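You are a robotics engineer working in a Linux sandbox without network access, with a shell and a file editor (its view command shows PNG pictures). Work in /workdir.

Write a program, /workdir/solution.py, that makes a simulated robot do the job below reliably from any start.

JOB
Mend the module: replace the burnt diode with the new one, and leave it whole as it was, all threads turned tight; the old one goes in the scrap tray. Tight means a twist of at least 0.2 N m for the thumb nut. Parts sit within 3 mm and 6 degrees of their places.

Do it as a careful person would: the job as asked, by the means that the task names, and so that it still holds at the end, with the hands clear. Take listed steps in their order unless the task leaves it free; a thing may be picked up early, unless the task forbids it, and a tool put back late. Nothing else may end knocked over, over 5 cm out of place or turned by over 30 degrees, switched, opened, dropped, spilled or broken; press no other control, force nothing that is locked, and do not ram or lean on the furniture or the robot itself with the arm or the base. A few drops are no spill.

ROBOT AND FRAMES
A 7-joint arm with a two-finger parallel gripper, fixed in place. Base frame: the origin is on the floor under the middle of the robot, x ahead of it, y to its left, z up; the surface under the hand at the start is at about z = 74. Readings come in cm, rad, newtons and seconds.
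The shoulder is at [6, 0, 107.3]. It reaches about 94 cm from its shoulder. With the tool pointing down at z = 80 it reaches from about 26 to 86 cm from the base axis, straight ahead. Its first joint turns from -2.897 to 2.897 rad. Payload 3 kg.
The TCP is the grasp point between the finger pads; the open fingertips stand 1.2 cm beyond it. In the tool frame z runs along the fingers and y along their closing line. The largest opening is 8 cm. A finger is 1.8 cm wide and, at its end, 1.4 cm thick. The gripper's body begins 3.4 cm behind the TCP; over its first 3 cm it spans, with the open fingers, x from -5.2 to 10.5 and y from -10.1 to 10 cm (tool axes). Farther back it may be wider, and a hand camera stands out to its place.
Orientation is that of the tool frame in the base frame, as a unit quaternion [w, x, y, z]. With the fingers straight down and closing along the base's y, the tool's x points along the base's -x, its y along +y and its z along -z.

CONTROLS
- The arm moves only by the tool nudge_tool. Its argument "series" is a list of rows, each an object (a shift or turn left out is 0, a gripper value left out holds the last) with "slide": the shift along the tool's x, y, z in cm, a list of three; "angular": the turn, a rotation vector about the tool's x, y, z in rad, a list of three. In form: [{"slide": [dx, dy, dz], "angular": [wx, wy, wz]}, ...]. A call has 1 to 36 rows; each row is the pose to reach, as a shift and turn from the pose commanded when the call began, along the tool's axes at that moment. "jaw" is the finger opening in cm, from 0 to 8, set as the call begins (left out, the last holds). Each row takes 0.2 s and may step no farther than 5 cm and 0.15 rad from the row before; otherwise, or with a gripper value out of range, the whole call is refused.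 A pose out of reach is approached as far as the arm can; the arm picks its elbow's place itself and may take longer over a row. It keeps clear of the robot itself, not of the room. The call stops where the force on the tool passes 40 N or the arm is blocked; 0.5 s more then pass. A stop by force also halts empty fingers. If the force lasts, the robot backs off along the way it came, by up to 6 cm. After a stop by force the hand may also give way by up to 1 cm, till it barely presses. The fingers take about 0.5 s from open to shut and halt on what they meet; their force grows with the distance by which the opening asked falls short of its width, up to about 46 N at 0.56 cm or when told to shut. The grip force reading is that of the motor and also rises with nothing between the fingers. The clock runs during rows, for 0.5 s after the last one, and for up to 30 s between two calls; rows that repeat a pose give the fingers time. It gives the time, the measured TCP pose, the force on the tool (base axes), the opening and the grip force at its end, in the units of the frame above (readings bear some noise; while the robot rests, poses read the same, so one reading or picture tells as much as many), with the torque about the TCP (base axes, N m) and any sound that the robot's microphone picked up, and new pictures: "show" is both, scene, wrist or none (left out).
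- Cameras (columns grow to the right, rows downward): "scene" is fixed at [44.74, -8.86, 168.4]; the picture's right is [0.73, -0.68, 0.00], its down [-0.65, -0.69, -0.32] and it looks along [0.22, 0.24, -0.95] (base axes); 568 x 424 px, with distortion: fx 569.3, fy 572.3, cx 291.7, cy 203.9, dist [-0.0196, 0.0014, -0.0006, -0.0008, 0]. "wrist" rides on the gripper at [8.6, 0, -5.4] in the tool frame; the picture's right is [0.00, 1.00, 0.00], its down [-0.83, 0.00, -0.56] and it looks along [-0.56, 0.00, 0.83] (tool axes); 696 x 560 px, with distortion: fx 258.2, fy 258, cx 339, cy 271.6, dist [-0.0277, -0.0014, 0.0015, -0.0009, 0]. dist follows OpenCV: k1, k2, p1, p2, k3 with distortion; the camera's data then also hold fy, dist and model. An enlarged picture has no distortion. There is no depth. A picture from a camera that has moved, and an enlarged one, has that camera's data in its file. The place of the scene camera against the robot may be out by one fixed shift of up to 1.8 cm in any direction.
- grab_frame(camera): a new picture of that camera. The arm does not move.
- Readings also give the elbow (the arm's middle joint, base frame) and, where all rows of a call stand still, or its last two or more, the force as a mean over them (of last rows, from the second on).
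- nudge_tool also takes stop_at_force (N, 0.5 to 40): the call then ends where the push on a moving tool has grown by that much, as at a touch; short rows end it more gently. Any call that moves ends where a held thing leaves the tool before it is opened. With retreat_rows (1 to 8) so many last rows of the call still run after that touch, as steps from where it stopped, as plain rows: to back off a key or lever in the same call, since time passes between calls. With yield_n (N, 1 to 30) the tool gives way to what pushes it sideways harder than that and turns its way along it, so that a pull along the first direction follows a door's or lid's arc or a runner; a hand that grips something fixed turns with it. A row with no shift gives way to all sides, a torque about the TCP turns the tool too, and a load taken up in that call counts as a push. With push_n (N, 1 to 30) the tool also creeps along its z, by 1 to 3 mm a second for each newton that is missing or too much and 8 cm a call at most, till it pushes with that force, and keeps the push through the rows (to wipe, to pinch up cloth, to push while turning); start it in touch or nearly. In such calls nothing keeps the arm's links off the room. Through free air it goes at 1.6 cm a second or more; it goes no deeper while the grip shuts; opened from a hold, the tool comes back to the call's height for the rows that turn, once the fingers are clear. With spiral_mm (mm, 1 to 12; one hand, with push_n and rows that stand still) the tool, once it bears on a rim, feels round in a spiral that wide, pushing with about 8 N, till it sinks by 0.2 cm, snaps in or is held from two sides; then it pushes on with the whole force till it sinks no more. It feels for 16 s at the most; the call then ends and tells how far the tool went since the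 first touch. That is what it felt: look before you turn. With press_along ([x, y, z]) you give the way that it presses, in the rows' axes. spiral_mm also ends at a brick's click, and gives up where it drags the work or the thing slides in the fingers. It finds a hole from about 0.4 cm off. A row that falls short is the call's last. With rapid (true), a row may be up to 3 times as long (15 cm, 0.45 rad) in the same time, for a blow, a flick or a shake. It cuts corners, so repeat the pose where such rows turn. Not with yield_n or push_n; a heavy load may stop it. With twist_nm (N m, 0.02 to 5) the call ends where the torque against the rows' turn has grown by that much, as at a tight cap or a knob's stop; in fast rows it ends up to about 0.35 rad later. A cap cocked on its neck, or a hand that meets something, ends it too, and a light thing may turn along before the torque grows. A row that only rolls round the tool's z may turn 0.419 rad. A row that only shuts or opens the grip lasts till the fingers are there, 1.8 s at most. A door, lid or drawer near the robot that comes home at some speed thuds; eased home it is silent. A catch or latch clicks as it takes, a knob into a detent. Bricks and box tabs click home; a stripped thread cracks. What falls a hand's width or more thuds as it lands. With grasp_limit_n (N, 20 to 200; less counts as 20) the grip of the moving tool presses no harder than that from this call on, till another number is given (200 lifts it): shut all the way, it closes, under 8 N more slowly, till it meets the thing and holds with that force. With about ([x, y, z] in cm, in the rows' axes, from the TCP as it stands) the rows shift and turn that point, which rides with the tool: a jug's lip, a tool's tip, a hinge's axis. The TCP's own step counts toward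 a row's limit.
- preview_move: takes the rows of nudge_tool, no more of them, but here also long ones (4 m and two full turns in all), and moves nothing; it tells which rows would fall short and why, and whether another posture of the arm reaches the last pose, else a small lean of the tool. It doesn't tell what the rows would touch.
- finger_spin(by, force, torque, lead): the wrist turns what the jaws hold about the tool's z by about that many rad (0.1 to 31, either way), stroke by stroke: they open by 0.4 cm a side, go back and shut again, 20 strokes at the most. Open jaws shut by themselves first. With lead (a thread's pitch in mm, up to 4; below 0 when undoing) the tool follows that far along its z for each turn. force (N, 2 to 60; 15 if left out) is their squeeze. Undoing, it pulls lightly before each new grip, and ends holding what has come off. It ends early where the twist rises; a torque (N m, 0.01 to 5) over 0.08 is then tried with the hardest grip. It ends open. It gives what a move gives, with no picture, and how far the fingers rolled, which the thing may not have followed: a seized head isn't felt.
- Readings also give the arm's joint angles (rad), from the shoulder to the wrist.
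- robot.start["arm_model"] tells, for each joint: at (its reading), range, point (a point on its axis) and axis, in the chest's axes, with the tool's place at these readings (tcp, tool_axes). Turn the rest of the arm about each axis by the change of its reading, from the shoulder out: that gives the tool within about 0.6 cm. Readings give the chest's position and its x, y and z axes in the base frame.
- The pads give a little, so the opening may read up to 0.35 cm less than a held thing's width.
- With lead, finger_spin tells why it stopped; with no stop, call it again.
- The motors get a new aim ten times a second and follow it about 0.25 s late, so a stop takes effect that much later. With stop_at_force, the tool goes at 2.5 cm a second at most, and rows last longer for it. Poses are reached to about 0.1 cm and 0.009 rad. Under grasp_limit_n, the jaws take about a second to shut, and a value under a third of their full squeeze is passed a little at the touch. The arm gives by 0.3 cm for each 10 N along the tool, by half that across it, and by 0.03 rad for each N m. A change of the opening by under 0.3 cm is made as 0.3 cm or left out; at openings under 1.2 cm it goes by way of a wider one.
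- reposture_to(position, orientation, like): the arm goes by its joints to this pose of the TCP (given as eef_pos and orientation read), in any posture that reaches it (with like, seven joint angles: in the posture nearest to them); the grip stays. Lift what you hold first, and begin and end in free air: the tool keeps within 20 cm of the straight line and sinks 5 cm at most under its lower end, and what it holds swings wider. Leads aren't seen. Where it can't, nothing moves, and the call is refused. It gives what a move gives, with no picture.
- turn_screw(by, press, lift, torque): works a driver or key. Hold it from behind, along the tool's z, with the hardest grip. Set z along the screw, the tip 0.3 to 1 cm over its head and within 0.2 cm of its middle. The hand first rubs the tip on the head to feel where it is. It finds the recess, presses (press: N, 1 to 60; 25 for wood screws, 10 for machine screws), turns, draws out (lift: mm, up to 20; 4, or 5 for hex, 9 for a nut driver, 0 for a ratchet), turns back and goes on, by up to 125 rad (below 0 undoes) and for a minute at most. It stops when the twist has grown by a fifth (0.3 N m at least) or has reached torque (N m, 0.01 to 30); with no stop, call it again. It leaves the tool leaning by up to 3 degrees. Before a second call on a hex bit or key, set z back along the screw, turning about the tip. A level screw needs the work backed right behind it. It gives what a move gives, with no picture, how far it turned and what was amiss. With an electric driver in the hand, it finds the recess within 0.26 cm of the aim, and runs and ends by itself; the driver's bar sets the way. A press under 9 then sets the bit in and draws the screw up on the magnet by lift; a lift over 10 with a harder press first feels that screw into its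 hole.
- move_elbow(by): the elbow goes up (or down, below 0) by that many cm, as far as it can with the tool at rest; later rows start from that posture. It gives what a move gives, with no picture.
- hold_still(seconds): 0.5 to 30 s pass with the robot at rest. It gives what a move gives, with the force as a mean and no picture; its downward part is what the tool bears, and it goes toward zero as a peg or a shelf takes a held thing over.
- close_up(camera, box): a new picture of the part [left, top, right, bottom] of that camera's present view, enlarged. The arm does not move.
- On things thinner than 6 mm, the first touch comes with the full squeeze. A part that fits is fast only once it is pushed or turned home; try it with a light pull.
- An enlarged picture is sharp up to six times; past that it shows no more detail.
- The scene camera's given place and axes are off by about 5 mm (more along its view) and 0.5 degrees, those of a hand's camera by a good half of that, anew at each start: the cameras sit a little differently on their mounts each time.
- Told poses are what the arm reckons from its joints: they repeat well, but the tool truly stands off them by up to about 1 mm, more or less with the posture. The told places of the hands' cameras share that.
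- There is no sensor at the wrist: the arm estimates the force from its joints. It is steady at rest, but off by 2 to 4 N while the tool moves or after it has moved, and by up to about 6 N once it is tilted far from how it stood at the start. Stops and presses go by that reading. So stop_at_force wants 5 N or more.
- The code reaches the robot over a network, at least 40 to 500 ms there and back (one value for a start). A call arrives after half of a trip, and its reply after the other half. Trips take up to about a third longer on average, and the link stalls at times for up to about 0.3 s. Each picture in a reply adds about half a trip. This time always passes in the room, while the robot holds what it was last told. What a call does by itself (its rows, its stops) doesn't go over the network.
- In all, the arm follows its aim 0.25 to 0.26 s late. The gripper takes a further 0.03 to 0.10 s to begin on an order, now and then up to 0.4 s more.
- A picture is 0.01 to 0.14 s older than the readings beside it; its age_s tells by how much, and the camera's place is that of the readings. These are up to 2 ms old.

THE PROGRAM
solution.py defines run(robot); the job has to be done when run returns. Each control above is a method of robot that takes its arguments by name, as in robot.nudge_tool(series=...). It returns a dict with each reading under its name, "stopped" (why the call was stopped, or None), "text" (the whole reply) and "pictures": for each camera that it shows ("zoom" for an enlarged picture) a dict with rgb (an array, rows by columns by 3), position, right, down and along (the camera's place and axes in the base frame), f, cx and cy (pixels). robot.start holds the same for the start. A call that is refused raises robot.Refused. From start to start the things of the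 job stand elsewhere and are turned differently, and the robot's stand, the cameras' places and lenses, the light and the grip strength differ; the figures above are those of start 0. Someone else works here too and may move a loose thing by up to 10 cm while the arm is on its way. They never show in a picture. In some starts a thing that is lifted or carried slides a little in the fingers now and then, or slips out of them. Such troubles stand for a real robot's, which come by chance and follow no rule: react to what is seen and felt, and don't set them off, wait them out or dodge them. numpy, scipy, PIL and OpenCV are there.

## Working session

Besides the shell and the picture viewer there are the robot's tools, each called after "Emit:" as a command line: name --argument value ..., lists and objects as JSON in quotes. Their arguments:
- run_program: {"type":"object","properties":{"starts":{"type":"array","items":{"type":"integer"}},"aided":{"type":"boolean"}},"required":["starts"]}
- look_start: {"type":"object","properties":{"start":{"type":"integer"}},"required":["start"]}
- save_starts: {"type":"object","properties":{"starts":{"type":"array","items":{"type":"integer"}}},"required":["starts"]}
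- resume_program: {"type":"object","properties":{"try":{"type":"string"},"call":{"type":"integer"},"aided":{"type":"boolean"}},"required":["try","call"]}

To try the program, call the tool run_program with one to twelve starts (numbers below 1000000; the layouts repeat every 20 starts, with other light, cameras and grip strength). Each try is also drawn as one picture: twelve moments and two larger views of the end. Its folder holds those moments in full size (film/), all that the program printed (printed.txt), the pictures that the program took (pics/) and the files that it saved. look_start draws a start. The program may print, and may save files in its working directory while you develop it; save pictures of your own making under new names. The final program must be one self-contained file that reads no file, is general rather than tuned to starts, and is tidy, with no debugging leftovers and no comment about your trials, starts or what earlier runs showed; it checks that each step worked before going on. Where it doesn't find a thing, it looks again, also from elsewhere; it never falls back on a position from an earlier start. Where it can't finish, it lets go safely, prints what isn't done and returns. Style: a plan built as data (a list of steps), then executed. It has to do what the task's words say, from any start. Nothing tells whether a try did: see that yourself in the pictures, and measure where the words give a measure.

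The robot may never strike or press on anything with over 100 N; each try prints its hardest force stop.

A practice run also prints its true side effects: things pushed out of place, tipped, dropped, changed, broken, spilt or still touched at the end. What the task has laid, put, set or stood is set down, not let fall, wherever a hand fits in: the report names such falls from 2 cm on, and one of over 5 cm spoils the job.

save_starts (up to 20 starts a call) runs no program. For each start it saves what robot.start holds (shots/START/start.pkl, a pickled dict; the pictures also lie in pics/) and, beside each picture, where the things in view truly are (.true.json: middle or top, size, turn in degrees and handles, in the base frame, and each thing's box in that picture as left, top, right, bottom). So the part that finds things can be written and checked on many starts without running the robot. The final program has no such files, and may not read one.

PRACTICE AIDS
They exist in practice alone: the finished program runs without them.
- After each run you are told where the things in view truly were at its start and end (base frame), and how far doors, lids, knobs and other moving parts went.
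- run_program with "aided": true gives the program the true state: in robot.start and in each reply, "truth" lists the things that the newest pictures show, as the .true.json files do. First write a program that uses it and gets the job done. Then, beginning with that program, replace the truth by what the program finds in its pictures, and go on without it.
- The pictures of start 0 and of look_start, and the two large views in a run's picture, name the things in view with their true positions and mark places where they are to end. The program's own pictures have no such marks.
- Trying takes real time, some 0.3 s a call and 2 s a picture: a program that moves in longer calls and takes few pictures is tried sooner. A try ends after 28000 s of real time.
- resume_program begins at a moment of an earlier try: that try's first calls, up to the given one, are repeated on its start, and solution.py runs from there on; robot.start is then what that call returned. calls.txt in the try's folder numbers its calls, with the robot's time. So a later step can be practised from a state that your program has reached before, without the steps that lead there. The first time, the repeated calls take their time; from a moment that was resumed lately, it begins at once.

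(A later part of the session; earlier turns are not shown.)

```bash
cd /workdir && cat src/e_bench.py
```

```text
# ---------------------------------------------------------------------------------------------
# What is where, and where the hand has room
# ---------------------------------------------------------------------------------------------

GRIP_DEPTH = 0.8
HOVER = 4.0
MOST_LEAN = 1.0
PROP_TILT = 0.085
PIVOT_COST, REGRIP_COST = 1.5, 3.0


@dataclass(eq=False)
class Thing:
    name: str
    kind: Kind
    base: object = None                         # what it moves with: the module, the arm or nothing
    local: np.ndarray = None                    # its pose on that base, as last known
    known: bool = False
    seat: np.ndarray = None                     # the pose on the module at which it belongs

    @property
    def frame(self):
        return self.local if self.base is None else self.base.frame @ self.local

    @property
    def middle(self):
        return placed(self.frame, (0, 0, self.kind.middle))

    def put(self, frame, base=None):
        self.base, self.known = base, True
        self.local = frame if base is None else inverse(base.frame) @ frame

    def mount(self, module, seat):
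        self.base, self.local, self.seat, self.known = module, seat, seat, True


@dataclass
class Places:
    """Poses, in the frame of a base, at which a thing may be let go, and what speaks against each."""
    base: Thing
    local: np.ndarray
    costs: np.ndarray = 0.0
    most_lean: float = MOST_LEAN
    best_roll: float = 0.0

    @property
    def frames(self):
        return self.base.frame @ self.local


@dataclass
class Grip:
    tool: np.ndarray                            # where the fingers shut
    hold: np.ndarray                            # the tool's pose in the thing's frame once they have
    width: float
    opening: float
    cost: float = 0.0


class Relief:
    """The height of the table and of what stands on it, each thing grown sideways by a margin."""
    CELL, CELLS = 0.25, 960

    def __init__(self, things, margin=0.0):
        self.heights = np.full((self.CELLS, self.CELLS), TABLE, np.float32)
        solids = [(placed(thing.frame, corners(box))[:, 2].max(), placed(thing.frame, corners(grown(box, margin))))
                  for thing in things for box in thing.kind.solids or [thing.kind.bounds]]
        for top, points in sorted(solids, key=lambda solid: solid[0]):
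            cv2.fillConvexPoly(self.heights, cv2.convexHull(self._cells(points)), top)

    def _cells(self, points):
        return np.clip(points[..., :2] / self.CELL + (self.CELLS + 1) / 2, 0, self.CELLS - 1).astype(np.int32)

    def at(self, points):
        cells = self._cells(points)
        return self.heights[cells[..., 1], cells[..., 0]]

    def room(self, frames, points):
        """For each pose, how far the points that ride on it could sink before one touches."""
        rooms = [np.zeros(0)]
        for some in np.split(frames, range(200, len(frames), 200)):
            world = points @ some[:, :3, :3].transpose(0, 2, 1) + some[:, None, :3, 3]
            rooms.append((world[..., 2] - self.at(world)).min(1))
        return np.concatenate(rooms)


def holds_of(kind, leans, grips=None):
    """Tool poses, in a thing's frame, at which the fingers shut on it."""
    return np.array([tool_at([0, 0, kind.middle, angle + side, 0, 0]) @ pose(turn=(0, lean, 0)) @ shift(z=-GRIP_DEPTH)
                     for angle, _ in grips or kind.grips for side in (-np.pi / 2, np.pi / 2)
                     for lean in leans if abs(lean) <= kind.leans])


def may_pivot(kind, holds):
    """Whether a thing so held can stand on its pins between the fingers while they turn upright."""
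    return kind.on_pins & (np.abs(holds[..., 1, 1]) > 0.9) & (lean_of(holds) < MOST_LEAN)


class Bench:
    def __init__(self, arm):
        kinds = {"module": MODULE, "lid": LID, "heat sink": SINK, "first nut": NUT, "second nut": NUT,
                 "new diode": DIODE, "burnt diode": BURNT_DIODE, "sound diode": DIODE, "other sound diode": DIODE,
                 "scrap tray": TRAY, "holder": HOLDER, "leaflet": LEAFLET}
        self.arm = arm
        self.things = {name: Thing(name, kind) for name, kind in kinds.items()}
        self.module = self["module"]
        self.overviews = []

    def __getitem__(self, name):
        return self.things[name]

    @property
    def held(self):
        return next((thing for thing in self.things.values() if thing.base is self.arm), None)

    def standing(self, *but):
        """The things whose places are known, except these and what is in the hand."""
        return [thing for thing in self.things.values()
                if thing.known and thing.base is not self.arm and thing not in but]

    def mounted(self):
        return [thing for thing in self.standing() if thing.base is self.module]

    def assembly(self, *but):
        """The shape of the module with the parts that are on it."""
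        parts = [(part.kind.shape, part.local) for part in self.mounted() if part not in but]
        return joined([(MODULE.shape, np.eye(4)), *parts])

    def room(self, tools, opening, margin):
        """How far the hand, with what it holds, could sink from each pose."""
        points = hand_points(opening)
        if self.held:
            points = np.vstack([points, placed(self.held.local, surface(self.held.kind.bounds, 1.0))])
        return Relief(self.standing(), margin).room(np.array(tools), points)

    def travel(self, target, opening=8.0):
        """Go to a pose, over whatever stands on the way. An empty hand is opened so far meanwhile."""
        jaw = {} if self.held else {"jaw": opening}
        start, end = self.arm.line_to(target)
        stances = np.linspace(start, end, 60)
        room = self.room([tool_at(stance) for stance in stances], max([self.arm.opening, *jaw.values()]), margin=1.3)
        needed = stances[:, 2] + np.maximum(1.0 - room, 0)
        way = np.linspace(0, length((end - start)[:2]) + 10 * length((end - start)[3:]), len(stances))
        stances[:, 2] = (needed - 0.6 * np.abs(way[:, None] - way)).max(1)
        legs = [np.array([start, stances[0]]), stances, np.array([stances[-1], end])]
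        rows = flat(eased(leg, 2.0 if self.held else 3.0) for leg in legs if length(leg[-1] - leg[0]) > 0.01)
        if not self.arm.follow(rows + [target], **jaw):
            raise Trouble("the arm was held up on its way")
        self.arm.trim()

    def lookout(self, point, height, heading):
        """A pose from which the wrist camera has a point in view, facing as near a heading as it can."""
        choices = lattice(spaced(-np.pi, np.pi, 0.2), np.arange(0, 1.3 * height, 2), (0, 4, 8))
        tools = np.array([tool_at([*point + (height + higher) * UP, heading + turn, 0, 0]) @ shift(x=back)
                          for turn, back, higher in choices])
        costs = np.abs(choices) @ (1.0, 0.08, 0.1)
        fine = reachable(tools, spare=1.0)
        fine[fine] = self.room(tools[fine].reshape(-1, 4, 4), 8, margin=1.5) > 1.5
        return tools[np.argmin(np.where(fine, costs, np.inf))] if fine.any() else None

    # ----- choosing grips and places

    def effort(self, thing, tools, opening, most_lean=MOST_LEAN, best_roll=0.0):
        """How awkward each of some tool poses at a thing is; infinite where the hand can't be."""
        lean, (stretch, bend, roll) = lean_of(tools), posture(tools)
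        effort = (3 * lean + 0.1 * (roll - best_roll) ** 2
                  + 1.5 * np.maximum(stretch - 70, 0) + 5 * np.maximum(0.1 - bend, 0))
        fine = (lean < most_lean) & (np.abs(tools[..., 2, 1]) < 0.45)
        fine[fine] = reachable(tools[fine]) & reachable(shift(z=HOVER) @ tools[fine])
        points, others = hand_points(opening), self.standing(thing)
        fine[fine] = Relief(others, 0.25).room(tools[fine], points) > 0.08
        effort[fine] += 0.5 * (Relief(others, 1.0).room(tools[fine], points) < 0)
        return np.where(fine, effort, np.inf)

    def _costs(self, thing, places, holds):
        """What it costs to let a thing go at each of some places from each of some holds."""
        tools = places.frames[:, None] @ holds
        effort = self.effort(thing, tools, thing.kind.opening, places.most_lean, places.best_roll)
        return effort + np.reshape(places.costs, (-1, 1))

    def _onward(self, thing, places, holds):
        """What it costs to bring a thing from each of some holds to the best place without leaving it."""
        costs = self._costs(thing, places, holds).min(0)
        return np.where(np.isinf(costs) & may_pivot(thing.kind, holds), PIVOT_COST + 3 * lean_of(holds), costs)

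    def choose(self, thing, places):
        """The best of some places for the thing as it is held, or None."""
        costs = self._costs(thing, places, inverse(thing.local)[None])[:, 0]
        return places.frames[costs.argmin()] if np.isfinite(costs).any() else None

    def _grips(self, thing, frame, line):
        """The grips along one closing line that bring a thing to this pose as the fingers shut."""
        angle, width = line
        twist = max(gap(frame, thing.frame)[1], abs((frame @ spin(angle))[2, 0]))
        if twist > 0.45:
            return []
        opening = min(width + FINGER_PLAY + 4.4 * twist, 8)
        tools = frame @ holds_of(thing.kind, np.radians(np.arange(-180, 180, 5)), [line])
        tools = tools[lean_of(tools) < MOST_LEAN]
        lifts = np.clip(0.3 - Relief(self.standing(thing), 0.25).room(tools, hand_points(opening)), 0, 0.6)
        tools[:, :3, 3] += lifts[:, None] * (UP - tools[:, :3, 1] * tools[:, 2:3, 1])
        costs = self.effort(thing, tools, opening) + 3 * lifts + 6 * twist
        return [Grip(tool, inverse(frame) @ tool, width, opening, cost)
                for tool, cost in zip(tools, costs) if np.isfinite(cost)]

    def plan_grip(self, thing, places=None):
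        """The best grip on a thing where it lies, with an eye to where it is to go."""
        grips = flat(self._grips(thing, thing.frame, line) for line in thing.kind.grips)
        if thing.kind.on_pins and thing.base is None and tilt_of(thing.frame) < 0.8:
            grips += flat(self._grips(thing, stood_up(thing.frame) @ pose(turn=(tilt, 0, 0)), thing.kind.grips[0])
                          for tilt in np.linspace(-0.4, 0.4, 9))
        if not grips:
            raise Trouble(f"the fingers can't get at the {thing.name}")
        costs, holds = np.array([grip.cost for grip in grips]), np.array([grip.hold for grip in grips])
        if places is not None:
            onward = self._onward(thing, places, holds)
            if np.isinf(onward).all():
                onward = self._costs(thing, self.stopovers(thing, places), holds).min(0)
            costs += np.minimum(onward, 100)
        return grips[costs.argmin()]

    def free_spots(self, thing, turn, count):
        """Level poses on the module's frame, so turned, where the table or the back sheet is bare."""
        near = placed(inverse(self.module.frame), thing.middle) / 3 + (0, -2, 0)
        spots = lattice(np.arange(-48, 49, 1.5), np.arange(-36, 37, 1.5), [0.0])
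        spots = spots[np.argsort(length((spots - near)[:, :2], axis=1))]
        footprint = placed(spin(turn), face(grown(thing.kind.bounds, 2.4), 2, 0, 1.0) * (1, 1, 0))
        around = placed(self.module.frame, spots[:, None] + footprint)
        levels = Relief(self.standing(thing), 0.4).at(around) - TABLE
        bare = np.max([view.colour_at("table", view.project(around)) for view in self.overviews], 0) > 0
        free = (np.abs(levels - BACK_SHEET[1, 2]) < 0.01).all(1) | ((levels == 0) & bare).all(1)
        for other in self.standing(thing):
            if other.base is None and other.kind is DIODE:
                free &= length((around - other.middle)[..., :2], axis=2).min(1) > 9
        free &= length((around.mean(1) - SHOULDER)[:, :2], axis=1) < 76
        places = np.column_stack([spots[:, :2], levels[:, 0], np.full(len(spots), turn)])[free]
        return level_poses(places[:3 * count:3]), 0.05 * length((places[:, :3] - near)[:3 * count:3], axis=1)

    def props(self, diode):
        """Poses on the module at which a diode on its pins leans against the inside of the frame."""
        wall, sheet_top = BACK_SHEET[1, 1:]
        off = diode.kind.bounds[1, 1] / np.cos(PROP_TILT) + (FRAME[1, 2] - sheet_top) * np.tan(PROP_TILT)
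        feet = [spin(side) @ shift(x, off - wall, sheet_top) for side in (0, np.pi) for x in np.linspace(-12, 12, 9)]
        relief, before = Relief(self.standing(diode)), face(block(6, 3, 0, 0, y=1.5), 2, 0, 0.5)
        feet = [foot for foot in feet if np.ptp(relief.at(placed(self.module.frame @ foot, before))) == 0]
        return [foot @ pose(turn=(PROP_TILT, 0, 0)) @ spin(turn) for foot in feet for turn in (0, np.pi)]

    def parking(self, thing):
        """Places nearby at which a part can wait, upright if that can be done."""
        kind, options = thing.kind, []
        small = length(kind.bounds[1, :2]) < 3
        lies = [(kind.resting(kind.rests[0]), 20.0 * kind.on_pins)]
        lies += [(shift(z=0.3) @ kind.resting(rest), 6.0) for rest in kind.rests[1:]]
        lies += [(kind.resting(slant), 0.7) for slant in kind.slants]
        for way in (0.0,) if small else (0.0, np.pi / 2):
            for spot, far in zip(*self.free_spots(thing, way, 7)):
                options += [(spot @ spin(turn) @ lie, far + cost)
                            for turn in np.arange(0, 6.2, np.pi / 6 if small else np.pi) for lie, cost in lies]
        if kind.on_pins:
            options += [(prop, 0.03 * abs(prop[0, 3])) for prop in self.props(thing)]
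        if not options:
            raise Trouble(f"there is no free place for the {thing.name}")
        return Places(self.module, *map(np.array, zip(*options)))

    def settled(self, thing, frames):
        """The poses in which a thing comes to rest when it is let go in these."""
        frames = np.array([stood_up(frame) if tilt_of(frame) < 0.6 else frame for frame in frames])
        levels = Relief(self.standing(thing)).at(frames[:, :3, 3])
        frames[:, 2, 3] += levels - (frames[:, 2, :3] @ corners(thing.kind.bounds).T + frames[:, 2, 3:]).min(1)
        return frames

    def stopovers(self, thing, places):
        """Places at which a part can be left to be gripped anew, costed with the whole way on to other places."""
        parking = self.parking(thing)
        holds = holds_of(thing.kind, np.radians(np.arange(-180, 180, 15)), thing.kind.grips[:2])
        leaving = self._costs(thing, parking, holds)
        taking = self.effort(thing, shift(z=0.5) @ self.settled(thing, parking.frames)[:, None] @ holds,
                             thing.kind.opening)
        onward = self._onward(thing, places, holds)
        for _ in range(3):
            after = np.minimum((taking + onward).min(1), 50) + REGRIP_COST
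            onward = np.minimum(onward, (leaving + after[:, None]).min(0))
        return Places(self.module, parking.local, parking.costs + after)

    def footings(self, diode, hold):
        """Places at which a diode can stand while the fingers turn to another hold."""
        spots, _ = self.free_spots(diode, 0.0, 12)
        places = Places(self.module, np.array([spot @ spin(turn) for spot in spots for turn in NUT.twins]))
        places.costs = self._costs(diode, places, hold[None])[:, 0]
        return places
```

```bash
cd /workdir && cat src/f_eyes.py
```

```text
# ---------------------------------------------------------------------------------------------
# Looking for things
# ---------------------------------------------------------------------------------------------

ENOUGH_EDGES = 0.5
ENOUGH_COLOUR = 0.5


class Eyes:
    """Takes the camera to where it can see, and keeps the bench up to date with what it sees."""

    def __init__(self, robot, bench):
        self.robot, self.bench, self.arm, self.module = robot, bench, bench.arm, bench.module
        self.lens = View(robot.start["pictures"]["wrist"])
        self.on_tool = inverse(self.arm.frame) @ self.lens.told
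        self.mounting = np.eye(4)
        self.white = {camera: guess_white(picture["rgb"]) for camera, picture in robot.start["pictures"].items()}

    def _view(self, picture, but=None):
        hiders = [(self.arm.frame, box) for box in (PALM, *finger_boxes(self.arm.opening))]
        if self.bench.held not in (None, but):
            hiders.append((self.bench.held.frame, grown(self.bench.held.kind.bounds, 0.2)))
        return View(picture, self.white["wrist"], self.mounting, hiders)

    def scene(self):
        return View(self.robot.grab_frame(camera="scene")["pictures"]["scene"], self.white["scene"])

    def wide(self):
        return self._view(self.robot.grab_frame(camera="wrist")["pictures"]["wrist"])

    def close(self, points, but=None):
        """An enlarged wrist picture that takes in some points."""
        pixels = self.lens.pixels(placed(inverse(self.arm.frame @ self.on_tool @ self.mounting), points))
        low, high = (np.clip(pick(pixels, 0), 0, self.lens.size) for pick in (np.min, np.max))
        size = self.lens.size * np.clip(((high - low) / self.lens.size).max(), 1 / 6, 0.9)
        corner = np.clip((low + high - size) / 2, 0, self.lens.size - size)
        box = [int(value) for value in (*corner, *corner + size)]
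        return self._view(self.robot.close_up(camera="wrist", box=box)["pictures"]["zoom"], but)

    def close_to(self, thing, margin):
        return self.close(placed(thing.frame, corners(grown(thing.kind.bounds, margin))), thing)

    def hiders(self, *but):
        return [(thing.frame, box) for thing in self.bench.standing(*but) for box in thing.kind.shape.boxes]

    # ----- the module and its surroundings

    def _module_in(self, view):
        seeds = blobs(view, MODULE, TABLE + 3) + blobs(view, NUT, TABLE + 6)
        seeds = [seed for index, seed in enumerate(seeds) if length(seed - SHOULDER) < 105
                 and all(length((seed - other)[:2]) > 4 for other in seeds[:index])]
        found = [search_colours([view], MODULE.shape, (*seed[:2], TABLE, 0), (7, 7, 0, np.pi / 2)) for seed in seeds]
        return max(found, key=lambda pair: pair[1], default=(None, 0.0))

    def _set_module(self, frame):
        """Of the module's two like poses, take the one nearer its last, or else facing away from the robot."""
        ahead = frame[:3, 3] - SHOULDER if self.module.local is None else self.module.frame[:3, 1]
        self.module.put(frame if frame[:3, 1] @ ahead > 0 else frame @ spin(np.pi))

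    def find_module(self):
        here = bearing(self.arm.frame[:3, 3])
        for turn in (None, -0.7, 0.7, -1.3, 1.3, 0.0):
            if turn is not None:
                self.bench.travel(upright_tool(placed(spin(np.clip(here + turn, -2, 2)), (48, 0, TABLE + 32)), 0.8))
            frame, score = max(map(self._module_in, (self.scene(), self.wide())), key=lambda pair: pair[1])
            if score < ENOUGH_COLOUR + 0.05:
                continue
            self._set_module(frame)
            self.bench.travel(self.over_box(22, -np.pi / 2))
            view = self.wide()
            frame, score = search_colours([view], MODULE.shape, (*frame[:3, 3], yaw_of(frame)), (4, 4, 0, 0.15))
            if score > ENOUGH_COLOUR:
                self._set_module(frame)
                self._measure_white(view)
                return
        raise Trouble("the module is not to be seen")

    def _measure_white(self, view):
        pixels = view.project(placed(self.module.frame, MODULE.shape.patches[0][1]))
        column, row = np.rint(pixels[view.colour_at("pale", pixels) > 0]).astype(int).T
        self.white["wrist"] = np.percentile(view.picture["rgb"][row, column], 70, axis=0)

    def over_box(self, height, turn=0.0):
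        """Above the box, facing along it or turned from that."""
        point = placed(self.module.frame, (0, 0, height))
        tools = np.array([tool_at([*point, yaw_of(self.module.frame) + side, 0, 0]) for side in (0, np.pi)])
        return spin_about(point, turn) @ tools[np.abs(posture(tools)[2]).argmin()]

    def look_round(self):
        """Pictures from above the box in all directions: wide ones, and enlarged ones of the box."""
        wide, close = [], []
        for roll in np.linspace(2.3, -2.3, 4):
            self.bench.travel(upright_tool(placed(self.module.frame, (0, 0, 20)), roll))
            wide.append(self.wide())
            close.append(self.close(placed(self.module.frame, corners(grown(BOX_SPACE, 1.0)))))
        return wide, close

    def survey(self):
        """Find the module, learn from it how the wrist camera sits, and map what stands round it."""
        self.find_module()
        wide, close = self.look_round()
        lid = self.bench["lid"]
        seats = np.array([shift(z=LID_SEAT) @ spin(turn) for turn in (0, np.pi)])
        lid.mount(self.module, seats[colour_score(close, LID.shape, self.module.frame @ seats).argmax()])
        for name, stud in zip(("first nut", "second nut"), STUDS):
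            self.bench[name].mount(self.module, shift(stud, 0, NUT_SEAT))
        self.bench.travel(self.over_box(12))
        close.append(self.close(placed(self.module.frame, corners(BOX_SPACE))))
        shape, guess = self.bench.assembly(), self.module.frame
        numbers, share = fit_edges(
            [(view, shape, lambda n, told=view.told: inverse(nudged(told, n[:6])) @ nudged(guess, n[6:]))
             for view in close], (0.45, 0.45, 0.45, 0.009, 0.009, 0.009, 0.6, 0.6, 0, 0, 0, 0.025))
        if share < ENOUGH_EDGES:
            raise Trouble("the box does not look as a closed box should")
        self.mounting = nudged(np.eye(4), numbers)
        self.module.put(nudged(guess, numbers[6:]))
        self.map_table([View(view.picture, self.white["wrist"], self.mounting, view.hiders) for view in wide])

    def map_table(self, views):
        """Note the bare table and the large things in wide pictures, and where the new diode seems to be."""
        self.bench.overviews = views
        behind = (*placed(self.module.frame, (0, 24, 0)), yaw_of(self.module.frame))
        frame, score = search_colours(views, LEAFLET.shape, behind, (18, 18, 0, 0.5), trials=5000)
        if score > ENOUGH_COLOUR / 2:
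            self.bench["leaflet"].put(frame)
        for name in ("scrap tray", "holder"):
            self.spot_large(self.bench[name], views)
        diode = self.bench["new diode"]
        if diode.local is None:
            spots = flat(self.spots(diode, view) for view in views)
            votes = [sum(length(spot - other) < 1.5 for other in spots) + self._alone(spot, views) for spot in spots]
            if spots:
                diode.local = shift(*spots[np.argmax(votes)][:2], TABLE)

    def _alone(self, spot, views):
        """2 where there is table all round a spot, less where there is not."""
        around = spot * (1, 1, 0) + np.array([point for point, *_ in ring(2.5, TABLE, 16)])
        return 2 * np.max([view.colour_at("table", view.project(around)) for view in views], 0).mean()

    def spot_large(self, thing, views):
        """Find the tray or the holder in wide pictures by its colour. Tells whether it was found."""
        found = [search_colours([view], thing.kind.shape, (*spot[:2], TABLE, 0), (3, 3, 0, np.pi / 2))
                 for view in views for spot in self.spots(thing, view)]
        frame, score = max(found, key=lambda pair: pair[1], default=(None, 0.0))
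        if score > ENOUGH_COLOUR:
            thing.put(frame)
        return score > ENOUGH_COLOUR

    def spots(self, thing, view):
        """Points in reach where a picture has a thing's colour and no other thing accounts for it."""
        others = self.bench.standing(thing)
        relief, leaflet, spots = Relief(others), self.bench["leaflet"], []
        for spot in blobs(view, thing.kind, TABLE):
            ray = np.linspace(spot + (view.eye - spot) * 9 / (view.eye[2] - TABLE), spot, 91)
            spot = ray[np.argmax(ray[:, 2] < relief.at(ray) + max(thing.kind.middle, 0.1))]
            on_leaflet = leaflet.known and view.hidden(spot[None], [(leaflet.frame, box) for box in LEAFLET.solids])[0]
            taken = any(length((spot - other.middle)[:2]) < 1.6 for other in others if other.kind.grips)
            if length((spot - SHOULDER)[:2]) < 98 and not (on_leaflet or taken):
                spots.append(spot)
        return spots

    def inspect(self):
        """Look at the box from above and bring the module's pose up to date. Gives the picture."""
        for _ in range(4):
            before = self.module.frame
            self.bench.travel(self.over_box(12))
            view = self.close(placed(before, corners(BOX_SPACE)))
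            frame, share = fit_pose([view], self.bench.assembly(), before, (0.7, 0.7, 0, 0, 0, 0.05))
            if share < ENOUGH_EDGES:
                self.find_module()
                continue
            self.module.put(frame)
            if gap(before, frame)[0] < 0.5:
                return view
        raise Trouble("the box does not look as it should")

    def inspect_twice(self):
        """Pictures of the box from its end and from its side."""
        views = [self.inspect()]
        self.bench.travel(self.over_box(12, -np.pi / 2))
        return views + [self.close(placed(self.module.frame, corners(BOX_SPACE)))]

    def confirm_module(self):
        """With a part in the hand: see that the module still lies where it lay."""
        frame, share = fit_pose([self.wide()], self.bench.assembly(), self.module.frame, (1, 1, 0, 0, 0, 0.05))
        if share < ENOUGH_EDGES / 2 or gap(frame, self.module.frame)[0] > 0.5:
            self.find_module()
            raise Trouble("the module has moved")

    def read_sink(self):
        """Note the heat sink on its studs, once the lid is off."""
        sink = self.bench["heat sink"]
        sink.mount(self.module, shift(z=SINK_SEAT))
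        self.verify(sink)

    def read_diodes(self):
        """Tell the burnt diode from the sound ones, and which way their stripes point."""
        views = self.inspect_twice()
        seats = np.array([[shift(x, 0, DIODE_SEAT) @ spin(turn) for turn in (0, np.pi)] for x in SOCKETS])
        ways = colour_score(views, BURNT_DIODE.shape, self.module.frame @ seats.reshape(-1, 4, 4)).reshape(-1, 2)
        top = face(block(1.6, 1.1, 0, 2.7), 2, 1, 0.1)
        burns = np.array([np.mean([view.colour_at("burnt", view.project(placed(self.module.frame @ seat, top))) > 0
                                   for view in views]) for seat in seats[:, 0]])
        order = np.argsort(-burns)
        if burns[order[0]] < 2 * burns[order[1]] + 0.05:
            raise Trouble("no diode stands out as burnt")
        for name, socket in zip(("burnt diode", "sound diode", "other sound diode"), order):
            self.bench[name].mount(self.module, seats[socket, ways[socket].argmax()])
        self.bench["new diode"].seat = seats[order[0], ways[order[1:]].sum(0).argmax()]

    def verify(self, part):
        """See that a part sits on the module as it should."""
        views = self.inspect_twice()
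        turns = (0.05, 0.05, 0.0 if part.kind is NUT else 0.05)
        frame, share = fit_pose(views, part.kind.shape, part.frame, (0.3, 0.3, 0.6, *turns), self.hiders(part))
        distance, angle = gap(frame, self.module.frame @ part.seat)
        if share < ENOUGH_EDGES or distance > 0.25 or angle > 0.09:
            raise Trouble(f"the {part.name} does not sit right")

    # ----- loose things

    def _fit_loose(self, views, thing, guess, reach, turn):
        """Fit a thing that lies about so. Gives its pose, the share of edges found and its colour score."""
        kind, upright = thing.kind, tilt_of(guess) < 0.6
        turn = 0.0 if kind is NUT and upright else turn
        spreads, pivot = [(reach, reach, 0, 0, 0, turn)], shift(*placed(guess, (0, 0, kind.middle)))
        if kind.on_pins and upright:
            spreads, pivot = [*spreads, (reach, reach, 0, 0.3, 0, turn)], stood_up(guess)
        frame, share = fit_simplest(views, kind.shape, guess, spreads, self.hiders(thing), pivot)
        return frame, share, colour_score(views, kind.shape, frame[None])[0]

    def check(self, thing):
        """From where the hand is, bring a loose thing's pose up to date. Tells whether it was seen."""
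        turn = 0.7 / max(length(thing.kind.bounds[1]), 4)
        frame, share, score = self._fit_loose([self.close_to(thing, 1.0)], thing, thing.frame, 0.7, turn)
        thing.known = share > ENOUGH_EDGES and score > 0.6 * ENOUGH_COLOUR
        if thing.known:
            thing.put(frame)
        return thing.known

    def check_in_hand(self, thing):
        """Bring up to date how a thing sits in the fingers. Tells whether that could be seen."""
        pivot = self.arm.frame @ shift(*placed(thing.local, (0, 0, thing.kind.middle)))
        spreads = np.outer((0.12, 0.4, 1), (0.6, 0.1, 0.6, 0.0, 0.2, 0.0 if thing.kind is NUT else 0.04))
        frame, share = fit_simplest([self.close_to(thing, 0.8)], thing.kind.shape, thing.frame, spreads, pivot=pivot)
        if share > ENOUGH_EDGES:
            thing.put(frame, self.arm)
        return share > ENOUGH_EDGES

    def _search_points(self, thing):
        """Where to look for a thing: where it was, where the scene camera shows its like, all round."""
        last = self.module.middle if thing.local is None else thing.middle
        if thing.local is not None:
            yield from [last] * 2
        yield from sorted(self.spots(thing, self.scene()), key=lambda spot: length(spot - last))[:3]
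        around = placed(self.module.frame, lattice((-26, 0, 26), (-13, 13), [0.0]))
        yield from sorted(around, key=lambda point: length(point - last))

    def find(self, thing):
        """Search the table for a loose thing."""
        thing.known = False
        for index, point in enumerate(self._search_points(thing)):
            point = np.array([*point[:2], TABLE])
            station = self.bench.lookout(point, 18, bearing(point) + (-0.5, 1.2)[index % 2])
            if station is None:
                continue
            self.bench.travel(station)
            view = self.wide()
            if not thing.kind.grips:
                if self.spot_large(thing, [view]):
                    return
                continue
            spots = sorted(self.spots(thing, view), key=lambda spot: length(spot - point))[:4]
            glimpses = [self._recognise(thing, [self._close_round(thing, spot)], spot) for spot in spots]
            for frame, quality in sorted(glimpses, key=lambda pair: -pair[1]):
                if quality > 0.8 * ENOUGH_EDGES and self._identify(thing, placed(frame, (0, 0, thing.kind.middle))):
                    return
        raise Trouble(f"the {thing.name} is not to be seen")

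    def _close_round(self, thing, spot):
        return self.close(spot + corners(grown(np.zeros((2, 3)), length(thing.kind.bounds[1, :2]) + 1.3)))

    def _recognise(self, thing, views, spot):
        """The way of lying at a spot that suits the pictures best, and how well it does."""
        kind, found = thing.kind, []
        level = float(Relief(self.bench.standing(thing)).at(spot))
        reach = 0.9 + 0.15 * length(kind.bounds[1, :2])
        for rest in kind.rests:
            frame, score = search_colours(views, kind.shape, (*spot[:2], level, 0), (reach, reach, 0, np.pi),
                                          kind.resting(rest))
            if score > 0.6 * ENOUGH_COLOUR:
                frame, share, score = self._fit_loose(views, thing, frame, 0.4 * reach, 0.25 / reach ** 2)
                found.append((frame, 0.7 * share + 0.3 * score))
        return max(found, key=lambda pair: pair[1], default=(None, 0.0))

    def _identify(self, thing, spot):
        """Look closely at a spot from two sides. Tells whether the thing lies there."""
        views = []
        for turn in (-0.6, 0.9):
            station = self.bench.lookout(spot, 9, bearing(spot) + turn)
            if station is not None:
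                self.bench.travel(station)
                views.append(self._close_round(thing, spot))
        frame, quality = self._recognise(thing, views, spot) if views else (None, 0.0)
        if quality < ENOUGH_EDGES:
            return False
        last = frame if thing.local is None else thing.frame
        twins = thing.kind.twins if frame[2, 2] > 0.9 else [0.0]
        thing.put(min((frame @ spin(turn) for turn in twins), key=lambda twin: gap(twin, last)[1]))
        return True
```

```bash
cd /workdir && cat src/g_job.py
```

```text
# ---------------------------------------------------------------------------------------------
# The work
# ---------------------------------------------------------------------------------------------

STROKE = 4.6
STROKE_ADVANCE = THREAD_PITCH * STROKE / (2 * np.pi)
NUT_WIDTH, NUT_SQUEEZE = NUT.grips[0][1], 2.3
PROP_GAP = 0.17
TIGHTENING_TORQUE = 0.4


class Job:
    """Each step starts and ends with an empty hand, and takes up from whatever state it finds."""

    def __init__(self, robot):
        self.arm = Arm(robot)
        self.bench = Bench(self.arm)
        self.eyes = Eyes(robot, self.bench)
        self.module = self.bench.module

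    # ----- picking and placing

    def reach_for(self, thing, tool, opening):
        """Bring the open fingers down round a thing."""
        self.bench.travel(shift(z=HOVER) @ tool, opening)
        if self.arm.feel_down(tool) > 0.3:
            thing.known = thing.base is self.module
            raise Trouble(f"the fingers met something on their way to the {thing.name}")

    def seize(self, thing, grip):
        """Shut the fingers on a thing and lift it clear."""
        self.arm.set_jaw(0)
        if abs(self.arm.opening - grip.width + 0.08) > 0.3:
            thing.known = thing.base is self.module
            self.let_go(grip.opening)
            raise Trouble(f"the fingers missed the {thing.name}")
        miss = (inverse(grip.tool) @ self.arm.frame)[:3, 3] * (1, 0, 1)
        thing.put(self.arm.frame @ inverse(grip.hold @ shift(*miss)), self.arm)
        self.arm.carrying = True
        self.lift()

    def lift(self):
        room = self.bench.room([self.arm.aim], self.arm.opening, margin=0.5)[0]
        self.arm.rise(np.clip(1.2 - room, 2, 8), step=0.6)

    def let_go(self, opening):
        self.arm.set_jaw(opening)
        self.arm.rise(HOVER, step=1.0)

    def pick(self, thing, places=None):
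        for _ in range(5):
            if thing.base is self.module:
                self.eyes.inspect()
            else:
                self.locate(thing)
                before = thing.frame
                self.bench.travel(shift(z=HOVER) @ self.bench.plan_grip(thing, places).tool,
                                  min(thing.kind.opening + 2, 8))
                if not self.eyes.check(thing) or gap(before, thing.frame)[0] > 0.5:
                    continue
            grip = self.bench.plan_grip(thing, places)
            self.reach_for(thing, grip.tool, grip.opening)
            self.seize(thing, grip)
            return
        raise Trouble(f"the {thing.name} does not stay in one place")

    def hover(self, thing, places, height):
        """Hold a thing so high over the best of some places. Gives that place, or None if none suits its hold."""
        for _ in range(3):
            goal, before = self.bench.choose(thing, places), thing.local
            if goal is None:
                return None
            self.bench.travel(shift(z=height) @ goal @ inverse(thing.local))
            if not self.eyes.check_in_hand(thing):
                raise Trouble(f"the {thing.name} has turned in the fingers")
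            if gap(before, thing.local)[1] < 0.05:
                break
        return goal

    def bring(self, thing, places, height):
        """Fetch a thing to above one of some places, changing grip on the way where that is needed."""
        for _ in range(8):
            if not self.bench.held:
                if places.base is self.module:
                    self.eyes.inspect()
                self.pick(thing, places)
            goal = self.hover(thing, places, height)
            if goal is not None:
                return goal
            if may_pivot(thing.kind, inverse(thing.local)):
                self.pivot(thing)
            else:
                self.set_down(thing, self.bench.stopovers(thing, places))
        raise Trouble(f"no grip on the {thing.name} suits its place")

    def lower(self, thing, goal):
        """Sink a held thing on to a place till it bears. Gives how far above the place it has stopped."""
        return self.arm.feel_down(goal @ inverse(thing.local), beyond=0.7)

    def stand(self, thing, goal):
        """Bring a held thing to bear on the level place under it."""
        if self.lower(thing, goal) > 0.6:
            raise Trouble(f"something is in the way under the {thing.name}")

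    def leave(self, thing, goal):
        thing.put(self.bench.settled(thing, [goal])[0])
        self.let_go(thing.kind.opening)

    def pivot(self, diode):
        """Stand a diode on its pins and turn the loosened fingers upright round it."""
        line = diode.kind.grips[0]
        hold = min(holds_of(diode.kind, [0.0], [line]), key=lambda hold: gap(hold, inverse(diode.local))[1])
        goal = self.hover(diode, self.bench.footings(diode, hold), HOVER - 1)
        if goal is None:
            raise Trouble(f"there is no place to stand the {diode.name} on")
        self.stand(diode, goal)
        diode.put(goal)
        self.arm.set_jaw(line[1] + 0.45)
        self.arm.move(goal @ hold, step=0.5)
        self.seize(diode, Grip(goal @ hold, hold, line[1], diode.kind.opening))

    def prop(self, diode, goal):
        """Feel for the frame with a tilted diode, and stand it just short of that, so that it tips against it."""
        towards = goal[:3, 2] * (1, 1, 0) / np.sin(PROP_TILT)
        self.stand(diode, shift(*-0.6 * towards) @ goal)
        self.arm.rise(0.15)
        for _ in range(2):
            self.arm.feel(towards * (towards @ (goal - diode.frame)[:3, 3] + 0.35), careful=1.5)
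        pressed = towards @ (self.arm.aim - self.arm.frame)[:3, 3]
        self.arm.move(shift(*-(PROP_GAP + pressed) * towards - 0.12 * UP) @ self.arm.aim)

    def set_down(self, thing, places):
        goal = self.hover(thing, places, HOVER - 1)
        if goal is None:
            raise Trouble(f"the {thing.name} can't be set down as it is held")
        if np.isclose(tilt_of(goal), PROP_TILT):
            self.prop(thing, goal)
        else:
            self.stand(thing, goal)
        self.leave(thing, goal)

    def put_aside(self, thing):
        """See to it that a part lies clear of the box."""
        if thing.base is None:
            self.locate(thing)
            if placed(thing.frame, corners(thing.kind.bounds))[:, 2].min() < TABLE + 1.0:
                return
        if not self.bench.held:
            self.pick(thing)
        self.set_down(thing, self.bench.parking(thing))

    def seat(self, part, places, height, force):
        """Fetch a part and lower it on to the module, pressing it home with this force if it stops short."""
        goal = self.bring(part, places, height)
        self.eyes.confirm_module()
        if self.lower(part, goal) > 0.15:
            self.arm.press_down(force)
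        if part.kind in (LID, SINK):
            self.lower(part, shift(z=goal[2, 3] - part.frame[2, 3]) @ part.frame)
        if abs(part.frame[2, 3] - goal[2, 3]) > 0.22:
            raise Trouble(f"the {part.name} does not go home")

    # ----- nuts

    def over_stud(self, nut, roll):
        return upright_tool(nut.middle + GRIP_DEPTH * UP, roll)

    def unscrew(self, nut):
        self.eyes.inspect()
        self.reach_for(nut, self.over_stud(nut, STROKE / 2), NUT.opening)
        while nut.local[2, 3] + STROKE_ADVANCE < NUT_FREE:
            self.arm.stroke(-STROKE, -STROKE_ADVANCE, NUT_SQUEEZE)
            if abs(self.arm.opening - NUT_WIDTH) > 0.25:
                raise Trouble(f"the fingers missed the {nut.name}")
            nut.local = shift(z=STROKE_ADVANCE) @ nut.local
            self.arm.stroke(STROKE, 0, NUT.opening)
            self.arm.move(self.over_stud(nut, STROKE / 2))
        for _ in range(4):
            if "come off" in self.arm.spin_fingers(by=-15, force=30, lead=-10 * THREAD_PITCH):
                self.seize(nut, Grip(self.arm.frame, holds_of(NUT, [0.0])[0], NUT_WIDTH, NUT.opening))
                return
        raise Trouble(f"the {nut.name} does not come off")

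    def start_thread(self, nut):
        """Set a nut on its stud and give it the first stroke, about its own axis."""
        free = shift(z=NUT_FREE - NUT_SEAT) @ nut.seat
        places = Places(self.module, np.array([free @ spin(turn) for turn in NUT.twins]),
                        most_lean=0.15, best_roll=0.3 - STROKE / 2)
        self.seat(nut, places, 2.0, 8)
        tool, axis = self.arm.aim, nut.middle
        angle = STROKE / 2 - posture(tool)[2]
        shares = np.linspace(0, 1, int(angle / 0.14) + 2)[1:]
        self.arm.follow([shift(z=-0.08 - STROKE_ADVANCE * share) @ spin_about(axis, -angle * share) @ tool
                         for share in shares])
        nut.put(self.module.frame @ shift(z=-STROKE_ADVANCE * angle / STROKE) @ free, self.module)
        self.arm.set_jaw(NUT.opening)
        self.arm.move(self.over_stud(nut, STROKE / 2))

    def run_down(self, nut):
        """Turn a started nut down and tight."""
        while nut.local[2, 3] - STROKE_ADVANCE > NUT_SEAT:
            self.arm.stroke(-STROKE, 0, NUT.opening)
            self.arm.move(self.over_stud(nut, -STROKE / 2))
            self.arm.stroke(STROKE, STROKE_ADVANCE, NUT_SQUEEZE)
            nut.local = shift(z=-STROKE_ADVANCE) @ nut.local
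        self.arm.stroke(-STROKE, 0, NUT.opening)
        nut.local = nut.seat
        for _ in range(5):
            self.arm.move(self.over_stud(nut, -STROKE / 2))
            told = self.arm.spin_fingers(by=12, force=50, lead=10 * THREAD_PITCH, torque=TIGHTENING_TORQUE)
            if "twist at the wrist rose" in told or "turns too hard" in told:
                self.let_go(NUT.opening)
                return
        raise Trouble(f"the {nut.name} does not come tight")

    # ----- the steps of the plan

    def survey(self):
        self.eyes.survey()

    def locate(self, thing):
        if not thing.known:
            self.eyes.find(thing)

    def take_off_nut(self, nut):
        if nut.base is self.module:
            self.unscrew(nut)
        self.put_aside(nut)

    def read_sink(self):
        self.eyes.read_sink()

    def read_diodes(self):
        self.eyes.read_diodes()

    def scrap(self, diode):
        tray = self.bench["scrap tray"]
        lies = [spin(turn) @ diode.kind.resting(rest) for turn in np.arange(8) * np.pi / 4 for rest in diode.kind.rests]
        for _ in range(5):
            self.locate(tray)
            self.locate(diode)
            if diode.base is None and (np.abs(placed(inverse(tray.frame), diode.middle)) < TRAY.bounds[1]).all():
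                return
            before = tray.frame
            goal = self.bring(diode, Places(tray, shift(z=TRAY_FLOOR) @ np.array(lies)), HOVER + 1)
            tray.known = self.eyes.spot_large(tray, [self.eyes.wide()])
            if tray.known and gap(before, tray.frame)[0] < 1.5:
                self.stand(diode, goal)
                self.leave(diode, goal)
                self.eyes.check(diode)
        raise Trouble(f"the {diode.name} is not in the tray")

    def fit(self, part, force):
        if part.base is self.module:
            self.put_aside(part)
        self.seat(part, Places(self.module, part.seat[None], most_lean=0.25), STUD_TOP + 0.8 - part.seat[2, 3], force)
        part.mount(self.module, part.seat)
        self.let_go(part.kind.opening)
        self.eyes.verify(part)

    def screw_on(self, nut):
        if nut.base is self.module:
            self.take_off_nut(nut)
        self.start_thread(nut)
        self.run_down(nut)
        self.eyes.verify(nut)

    def withdraw(self):
        point = self.arm.aim[:3, 3] * (0.8, 0.8, 0) + (TABLE + 25) * UP
        self.bench.travel(upright_tool(point, np.clip(self.arm.roll, -2, 2)))

    # ----- after a trouble

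    def lay_down(self, thing):
        """Lower a thing on to a free spot however it sits in the fingers."""
        spots, _ = self.bench.free_spots(thing, yaw_of(inverse(self.module.frame) @ thing.frame), 1)
        for spot in self.module.frame @ spots:
            self.bench.travel(shift(*spot[:3, 3] + 7 * UP - thing.middle) @ self.arm.aim)
        self.arm.feel_down(shift(z=TABLE + 1.3 - self.arm.aim[2, 3]) @ self.arm.aim)

    def recover(self):
        """Get back to an empty hand in free air."""
        thing = self.bench.held
        if self.arm.carrying:
            self.lift()
            if attempt(self.put_aside, thing, troubles=Trouble):
                return
        if self.arm.carrying:
            self.lay_down(thing)
        if self.bench.held:
            thing.put(thing.frame)
            thing.known = False
        self.let_go(min(self.arm.opening + FINGER_PLAY, 8))


@dataclass
class Step:
    words: str
    action: object
    thing: str = None
    settings: tuple = ()


PLAN = [
    Step("survey the table", Job.survey),
    Step("find the scrap tray", Job.locate, "scrap tray"),
    Step("find the new diode", Job.locate, "new diode"),
    Step("take off the first thumb nut", Job.take_off_nut, "first nut"),
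    Step("take off the second thumb nut", Job.take_off_nut, "second nut"),
    Step("take off the lid", Job.put_aside, "lid"),
    Step("look at the heat sink", Job.read_sink),
    Step("take off the heat sink", Job.put_aside, "heat sink"),
    Step("look at the diodes", Job.read_diodes),
    Step("put the burnt diode in the scrap tray", Job.scrap, "burnt diode"),
    Step("plug in the new diode", Job.fit, "new diode", (24,)),
    Step("put the heat sink back", Job.fit, "heat sink", (8,)),
    Step("put the lid back", Job.fit, "lid", (8,)),
    Step("screw the second thumb nut on tight", Job.screw_on, "second nut"),
    Step("screw the first thumb nut on tight", Job.screw_on, "first nut"),
]
ATTEMPTS = 4


def attempt(action, *arguments, troubles):
    """Tells whether an action went through; prints why if it did not."""
    try:
        action(*arguments)
    except troubles as trouble:
        print(f"  trouble: {trouble}")
        return False
    return True


def carry_out(job, step, troubles):
    things = [job.bench[step.thing]] if step.thing else []
    for _ in range(ATTEMPTS):
        if attempt(step.action, job, *things, *step.settings, troubles=troubles):
            return True
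        if not any(attempt(job.recover, troubles=troubles) for _ in range(ATTEMPTS)):
            break
    return False


def run(robot):
    job, troubles = Job(robot), (Trouble, robot.Refused)
    for index, step in enumerate(PLAN):
        print(step.words)
        if not carry_out(job, step, troubles):
            print("Not done: " + "; ".join(later.words for later in PLAN[index:]))
            break
    else:
        print("The module is mended.")
    attempt(job.withdraw, troubles=troubles)
```

```bash
cd /workdir && cat dev/wrap.py dev/mk.sh dev/show.sh dev/tr.py dev/pv.py; ls runs | tail -20; wc -l dev/fake.py; cat dev/dl.py
```

```text
# ======================= development wrapper =======================
import sys as _sys, time as _time, pickle as _pickle, traceback as _tb
np.set_printoptions(precision=2, suppress=True, linewidth=220)
_LOG=[]; _S=dict(clock=0,truth={},pics=0,calls=[],short=[],job=None,n=0)
def log(*a): _LOG.append(f"[{_S['clock']:6.1f} #{_S['n']}] "+' '.join(str(x) for x in a))
def print(*a):
    log('>>>>',*a)
    if str(a[0]).startswith(('  trouble','Not done','The module','CRASH','END')): _S['short'].append(f"{_S['clock']:.0f}s {_S.get('step','')}: "+' '.join(map(str,a)))
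    else: _S['step']=str(a[0])[:28]
def _who(k=2):
    f=_sys._getframe(k); out=[]
    while f and len(out)<3:
        if f.f_code.co_name[0]!='<': out.append(f.f_code.co_name)
        f=f.f_back
    return '<'.join(out)
def _six(T): return np.r_[T[:3,3],np.degrees(turn_of(T))]
_fp=fit_pose
def fit_pose(views,shape,guess,spread,hiders=(),pivot=None):
    t=_time.process_time(); T,s=_fp(views,shape,guess,spread,hiders,pivot)
    P=shift(*guess[:3,3]) if pivot is None else pivot
    log('fit',_who(),'pic',[getattr(v,'no',None) for v in views],f'share {s:.2f} change',_six(inverse(P)@T@inverse(guess)@P),f'{_time.process_time()-t:.1f}s'); return T,s
_sc=search_colours
def search_colours(views,shape,place,spread,lying=np.eye(4),trials=1000):
    T,s=_sc(views,shape,place,spread,lying,trials)
    if s>0.3: log('   colours',_who(),[getattr(v,'no',None) for v in views],f'{s:.2f}',_six(T))
    return T,s
_vi=View.__init__
def _vinit(self,picture,*a,**k): _vi(self,picture,*a,**k); self.no=picture.get('no')
View.__init__=_vinit
_NAMES={'module':'upturned module','lid':'diode box lid','first nut':'thumb nut','second nut':'thumb nut','new diode':'diode','holder':'diode holder'}
_put=Thing.put
def _tput(self,frame,base=None):
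    _put(self,frame,base); c=placed(frame,(0,0,3.15) if self.name=='module' else self.kind.bounds.mean(0))
    ts=_S['truth'].get(_NAMES.get(self.name,self.name),[]); out=''
    if ts:
        t=min(ts,key=lambda t:length(c-t['centre'])); out=f"err {c-t['centre']} yaw {np.degrees(wrapped(yaw_of(frame)-np.radians(t['yaw']))):.1f} tilt {t['tilt']}"
    log('  put',self.name,_who(),'hand' if base is not None else '',_six(frame),out)
Thing.put=_tput
class _Rec:
    def __init__(s,r):
        s.r=r; s.Refused=r.Refused; s.start=r.start; s.note('start',{},r.start)
    def note(s,name,kw,rep):
        _S['clock']=rep.get('clock',_S['clock'])
        for cam,p in rep.get('pictures',{}).items(): p['no']=_S['pics']; _S['pics']+=1
        if rep.get('truth'):
            _S['truth']={}
            for t in rep['truth']:
                if 'centre' in t: _S['truth'].setdefault(t['name'],[]).append(t)
        _S['calls'].append((name,kw,{**rep,'pictures':{c:{k:v for k,v in p.items() if k!='rgb'} for c,p in rep.get('pictures',{}).items()}}))
        if name not in('start','grab_frame','close_up'):
            extra=rep['text'].split('chest axes')[-1].split('\n',1)[1:]
            extra=[l for l in ''.join(extra).split('\n') if l and not l.startswith('stops so far')]
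            log('    ',name[:6],_who(4),len(kw.get('series',[])),{k:v for k,v in kw.items() if k!='series'},np.array(rep['eef_pos']),'F',rep['wrist_force'],'w',rep['grip_width'],rep['finger_force'],'q7',rep['joint angles'][6],*[e[:110] for e in extra])
    def __getattr__(s,name):
        def call(**kw):
            _S['n']+=1
            if _S['n']>1500: raise SystemError('too many calls')
            rep=getattr(s.r,name)(**kw); s.note(name,kw,rep); return rep
        return call
_ji=Job.__init__
def _jinit(self,robot): _ji(self,robot); _S['job']=self
Job.__init__=_jinit
_run=run
def run(robot,folder='.'):
    try: _run(_Rec(robot))
    except Exception: print('CRASH',_tb.format_exc()[-900:])
    finally:
        j=_S['job']
        if j: log('mounting',_six(j.eyes.mounting),j.eyes.white)
        print('END',f'cpu {_time.process_time():.0f}s')
        open(folder+'/log.txt','w').write('\n'.join(_LOG)+'\n'); _pickle.dump(_S['calls'],open(folder+'/calls.pkl','wb'))
        _sys.stdout.write('\n'.join(_S['short'])[-2200:]+'\n')
#!/bin/bash
cd /workdir; cat src/*.py $1 dev/wrap.py > solution.py; python -c "import ast;ast.parse(open('solution.py').read())"
#!/bin/bash
# show.sh folder from to n
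sed -n "/$2/,/$3/p" runs/$1/log.txt | sed 's/nudge_ _send<//; s/follow<//; s/<attempt//; s/the force on the tool changed by as much as was asked.*/touch/; s/  */ /g' | cut -c1-${5:-200} | awk '/fit check_in_hand/{c++; if(c%3!=1 && SH=="") next} {print}' SH=$SH | head -${4:-80}
import pickle,sys,numpy as np
np.set_printoptions(precision=2,suppress=True,linewidth=200)
run,name,a,b=sys.argv[1],sys.argv[2],int(sys.argv[3]),int(sys.argv[4])
C=pickle.load(open(f'/workdir/runs/{run}/calls.pkl','rb'))
for i in range(a,min(b+1,len(C))):
    n,kw,r=C[i]; ts=[t for t in r.get('truth',[]) if t['name']==name and 'centre' in t]
    if 'eef_pos' in r: p=np.array(r['eef_pos'])
    t=min(ts,key=lambda t:np.linalg.norm(t['centre']-p)) if ts else None
    print(i,n[:6],kw.get('jaw',''),p,r.get('grip_width'),r.get('wrist_force'),t and (t['centre'],t['yaw'],t['tilt']))
"""pv.py run cols scale n n n : tile the numbered pictures of a run"""
import sys; sys.path.insert(0,'/workdir/dev')
from dl import *
def pics(run): return sorted(glob.glob(f'/workdir/runs/{run}/pics/*.png'))
if __name__=='__main__':
    ims=[]
    for a in sys.argv[4:]:
        run,n=(a.split(':') if ':' in a else (sys.argv[1],a)); f=pics(run)[int(n)]; im=cv2.imread(f); im=(255*(im/255)**0.75).astype(np.uint8)
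        cv2.putText(im,f'{run[4:]}:{n}',(5,25),0,0.8,(0,0,255),2); ims.append(im)
    tile(ims,int(sys.argv[2]),float(sys.argv[3]))
009_start8
009_start9
010_start6
011_start6
012_start6
013_start6
014_start6
015_start8
016_start24
016_start25
016_start26
016_start27
016_start29
016_start30
016_start32
016_start35
016_start36
016_start38
016_start39
016_start48
213 dev/fake.py
import sys, glob, json, pickle, os, time
import numpy as np, cv2
np.set_printoptions(precision=3, suppress=True, linewidth=200)
def source(upto='z'):
    return ''.join(open(f).read() for f in sorted(glob.glob('/workdir/src/*.py')) if os.path.basename(f)[0]<=upto)
exec(compile(source(),'src','exec'),globals())
def pic(path):
    path=path[:-4] if path.endswith('.png') else path
    d=json.load(open(path+'.json')); d['rgb']=cv2.imread(path+'.png')[...,::-1].copy(); return d
def overlay(view,items,hiders=(),k=1):
    im=np.clip(255*(view.rgb/255)**0.7,0,255).astype(np.uint8)[...,::-1].copy()
    if k!=1: im=cv2.resize(im,None,fx=k,fy=k,interpolation=cv2.INTER_CUBIC)
    for shape,T in items:
        s=EdgeScan(view,shape,inverse(view.camera)@T,0.1,hiders)
        if not len(s.points): continue
        m,w=s.nearest(np.zeros(len(s.points)),0.025)
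        for p,ww in zip(s.start,w):
            cv2.circle(im,tuple(np.rint(((p+.5)*k-.5)*8).astype(int).tolist()),9,(0,255,0) if ww>0.12 else (0,0,255),-1,cv2.LINE_AA,3)
    return im
def tile(ims,cols,sc=1,out='/workdir/dev/t.png'):
    H=max(i.shape[0] for i in ims); W=max(i.shape[1] for i in ims); rows=(len(ims)+cols-1)//cols
    M=np.zeros((rows*H,cols*W,3),np.uint8)
    for k,i in enumerate(ims): M[k//cols*H:k//cols*H+i.shape[0],k%cols*W:k%cols*W+i.shape[1]]=i
    cv2.imwrite(out,cv2.resize(M,None,fx=sc,fy=sc,interpolation=cv2.INTER_AREA))
def tp(x,y,yaw,z=74): return shift(x,y,z)@spin(np.radians(yaw))
def fit_dims(make,p0,obs,rounds=(0.15,0.08,0.04,0.025,0.025),hiders=()):
    """obs: list of (view, pose); make(**p)->Shape"""
    keys=list(p0); p=np.array([p0[k] for k in keys],float)
    mk=lambda p: make(**dict(zip(keys,p)))
    for w in rounds:
      for it in range(2):
        sh=mk(p); A=np.eye(len(p))*1.0; b=np.zeros(len(p)); fs=[]
        ds=[]
        for k in range(len(p)):
            e=np.eye(len(p))[k]*1e-5; ds.append((mk(p+e).points-sh.points)/1e-5)
        for v,T in obs:
            L=inverse(v.camera)@T; s=EdgeScan(v,sh,L,4*w,hiders)
            if not len(s.points): continue
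            idx=[np.flatnonzero((sh.points==q).all(1))[0] for q in s.points]
            m,wt=s.nearest(np.zeros(len(idx)),w); fs.append((wt>.12).mean())
            J=np.column_stack([((v.pixels(placed(L,s.points+1e-3*d[idx]))-s.start)*s.across).sum(1)*1e3 for d in ds])
            W=J.T*wt/max(w*s.scale,1)**2; A+=W@J; b+=W@m
        p+=np.linalg.solve(A,b)
    print({k:round(float(x),3) for k,x in zip(keys,p)},np.array(fs))
    return mk(p)
```

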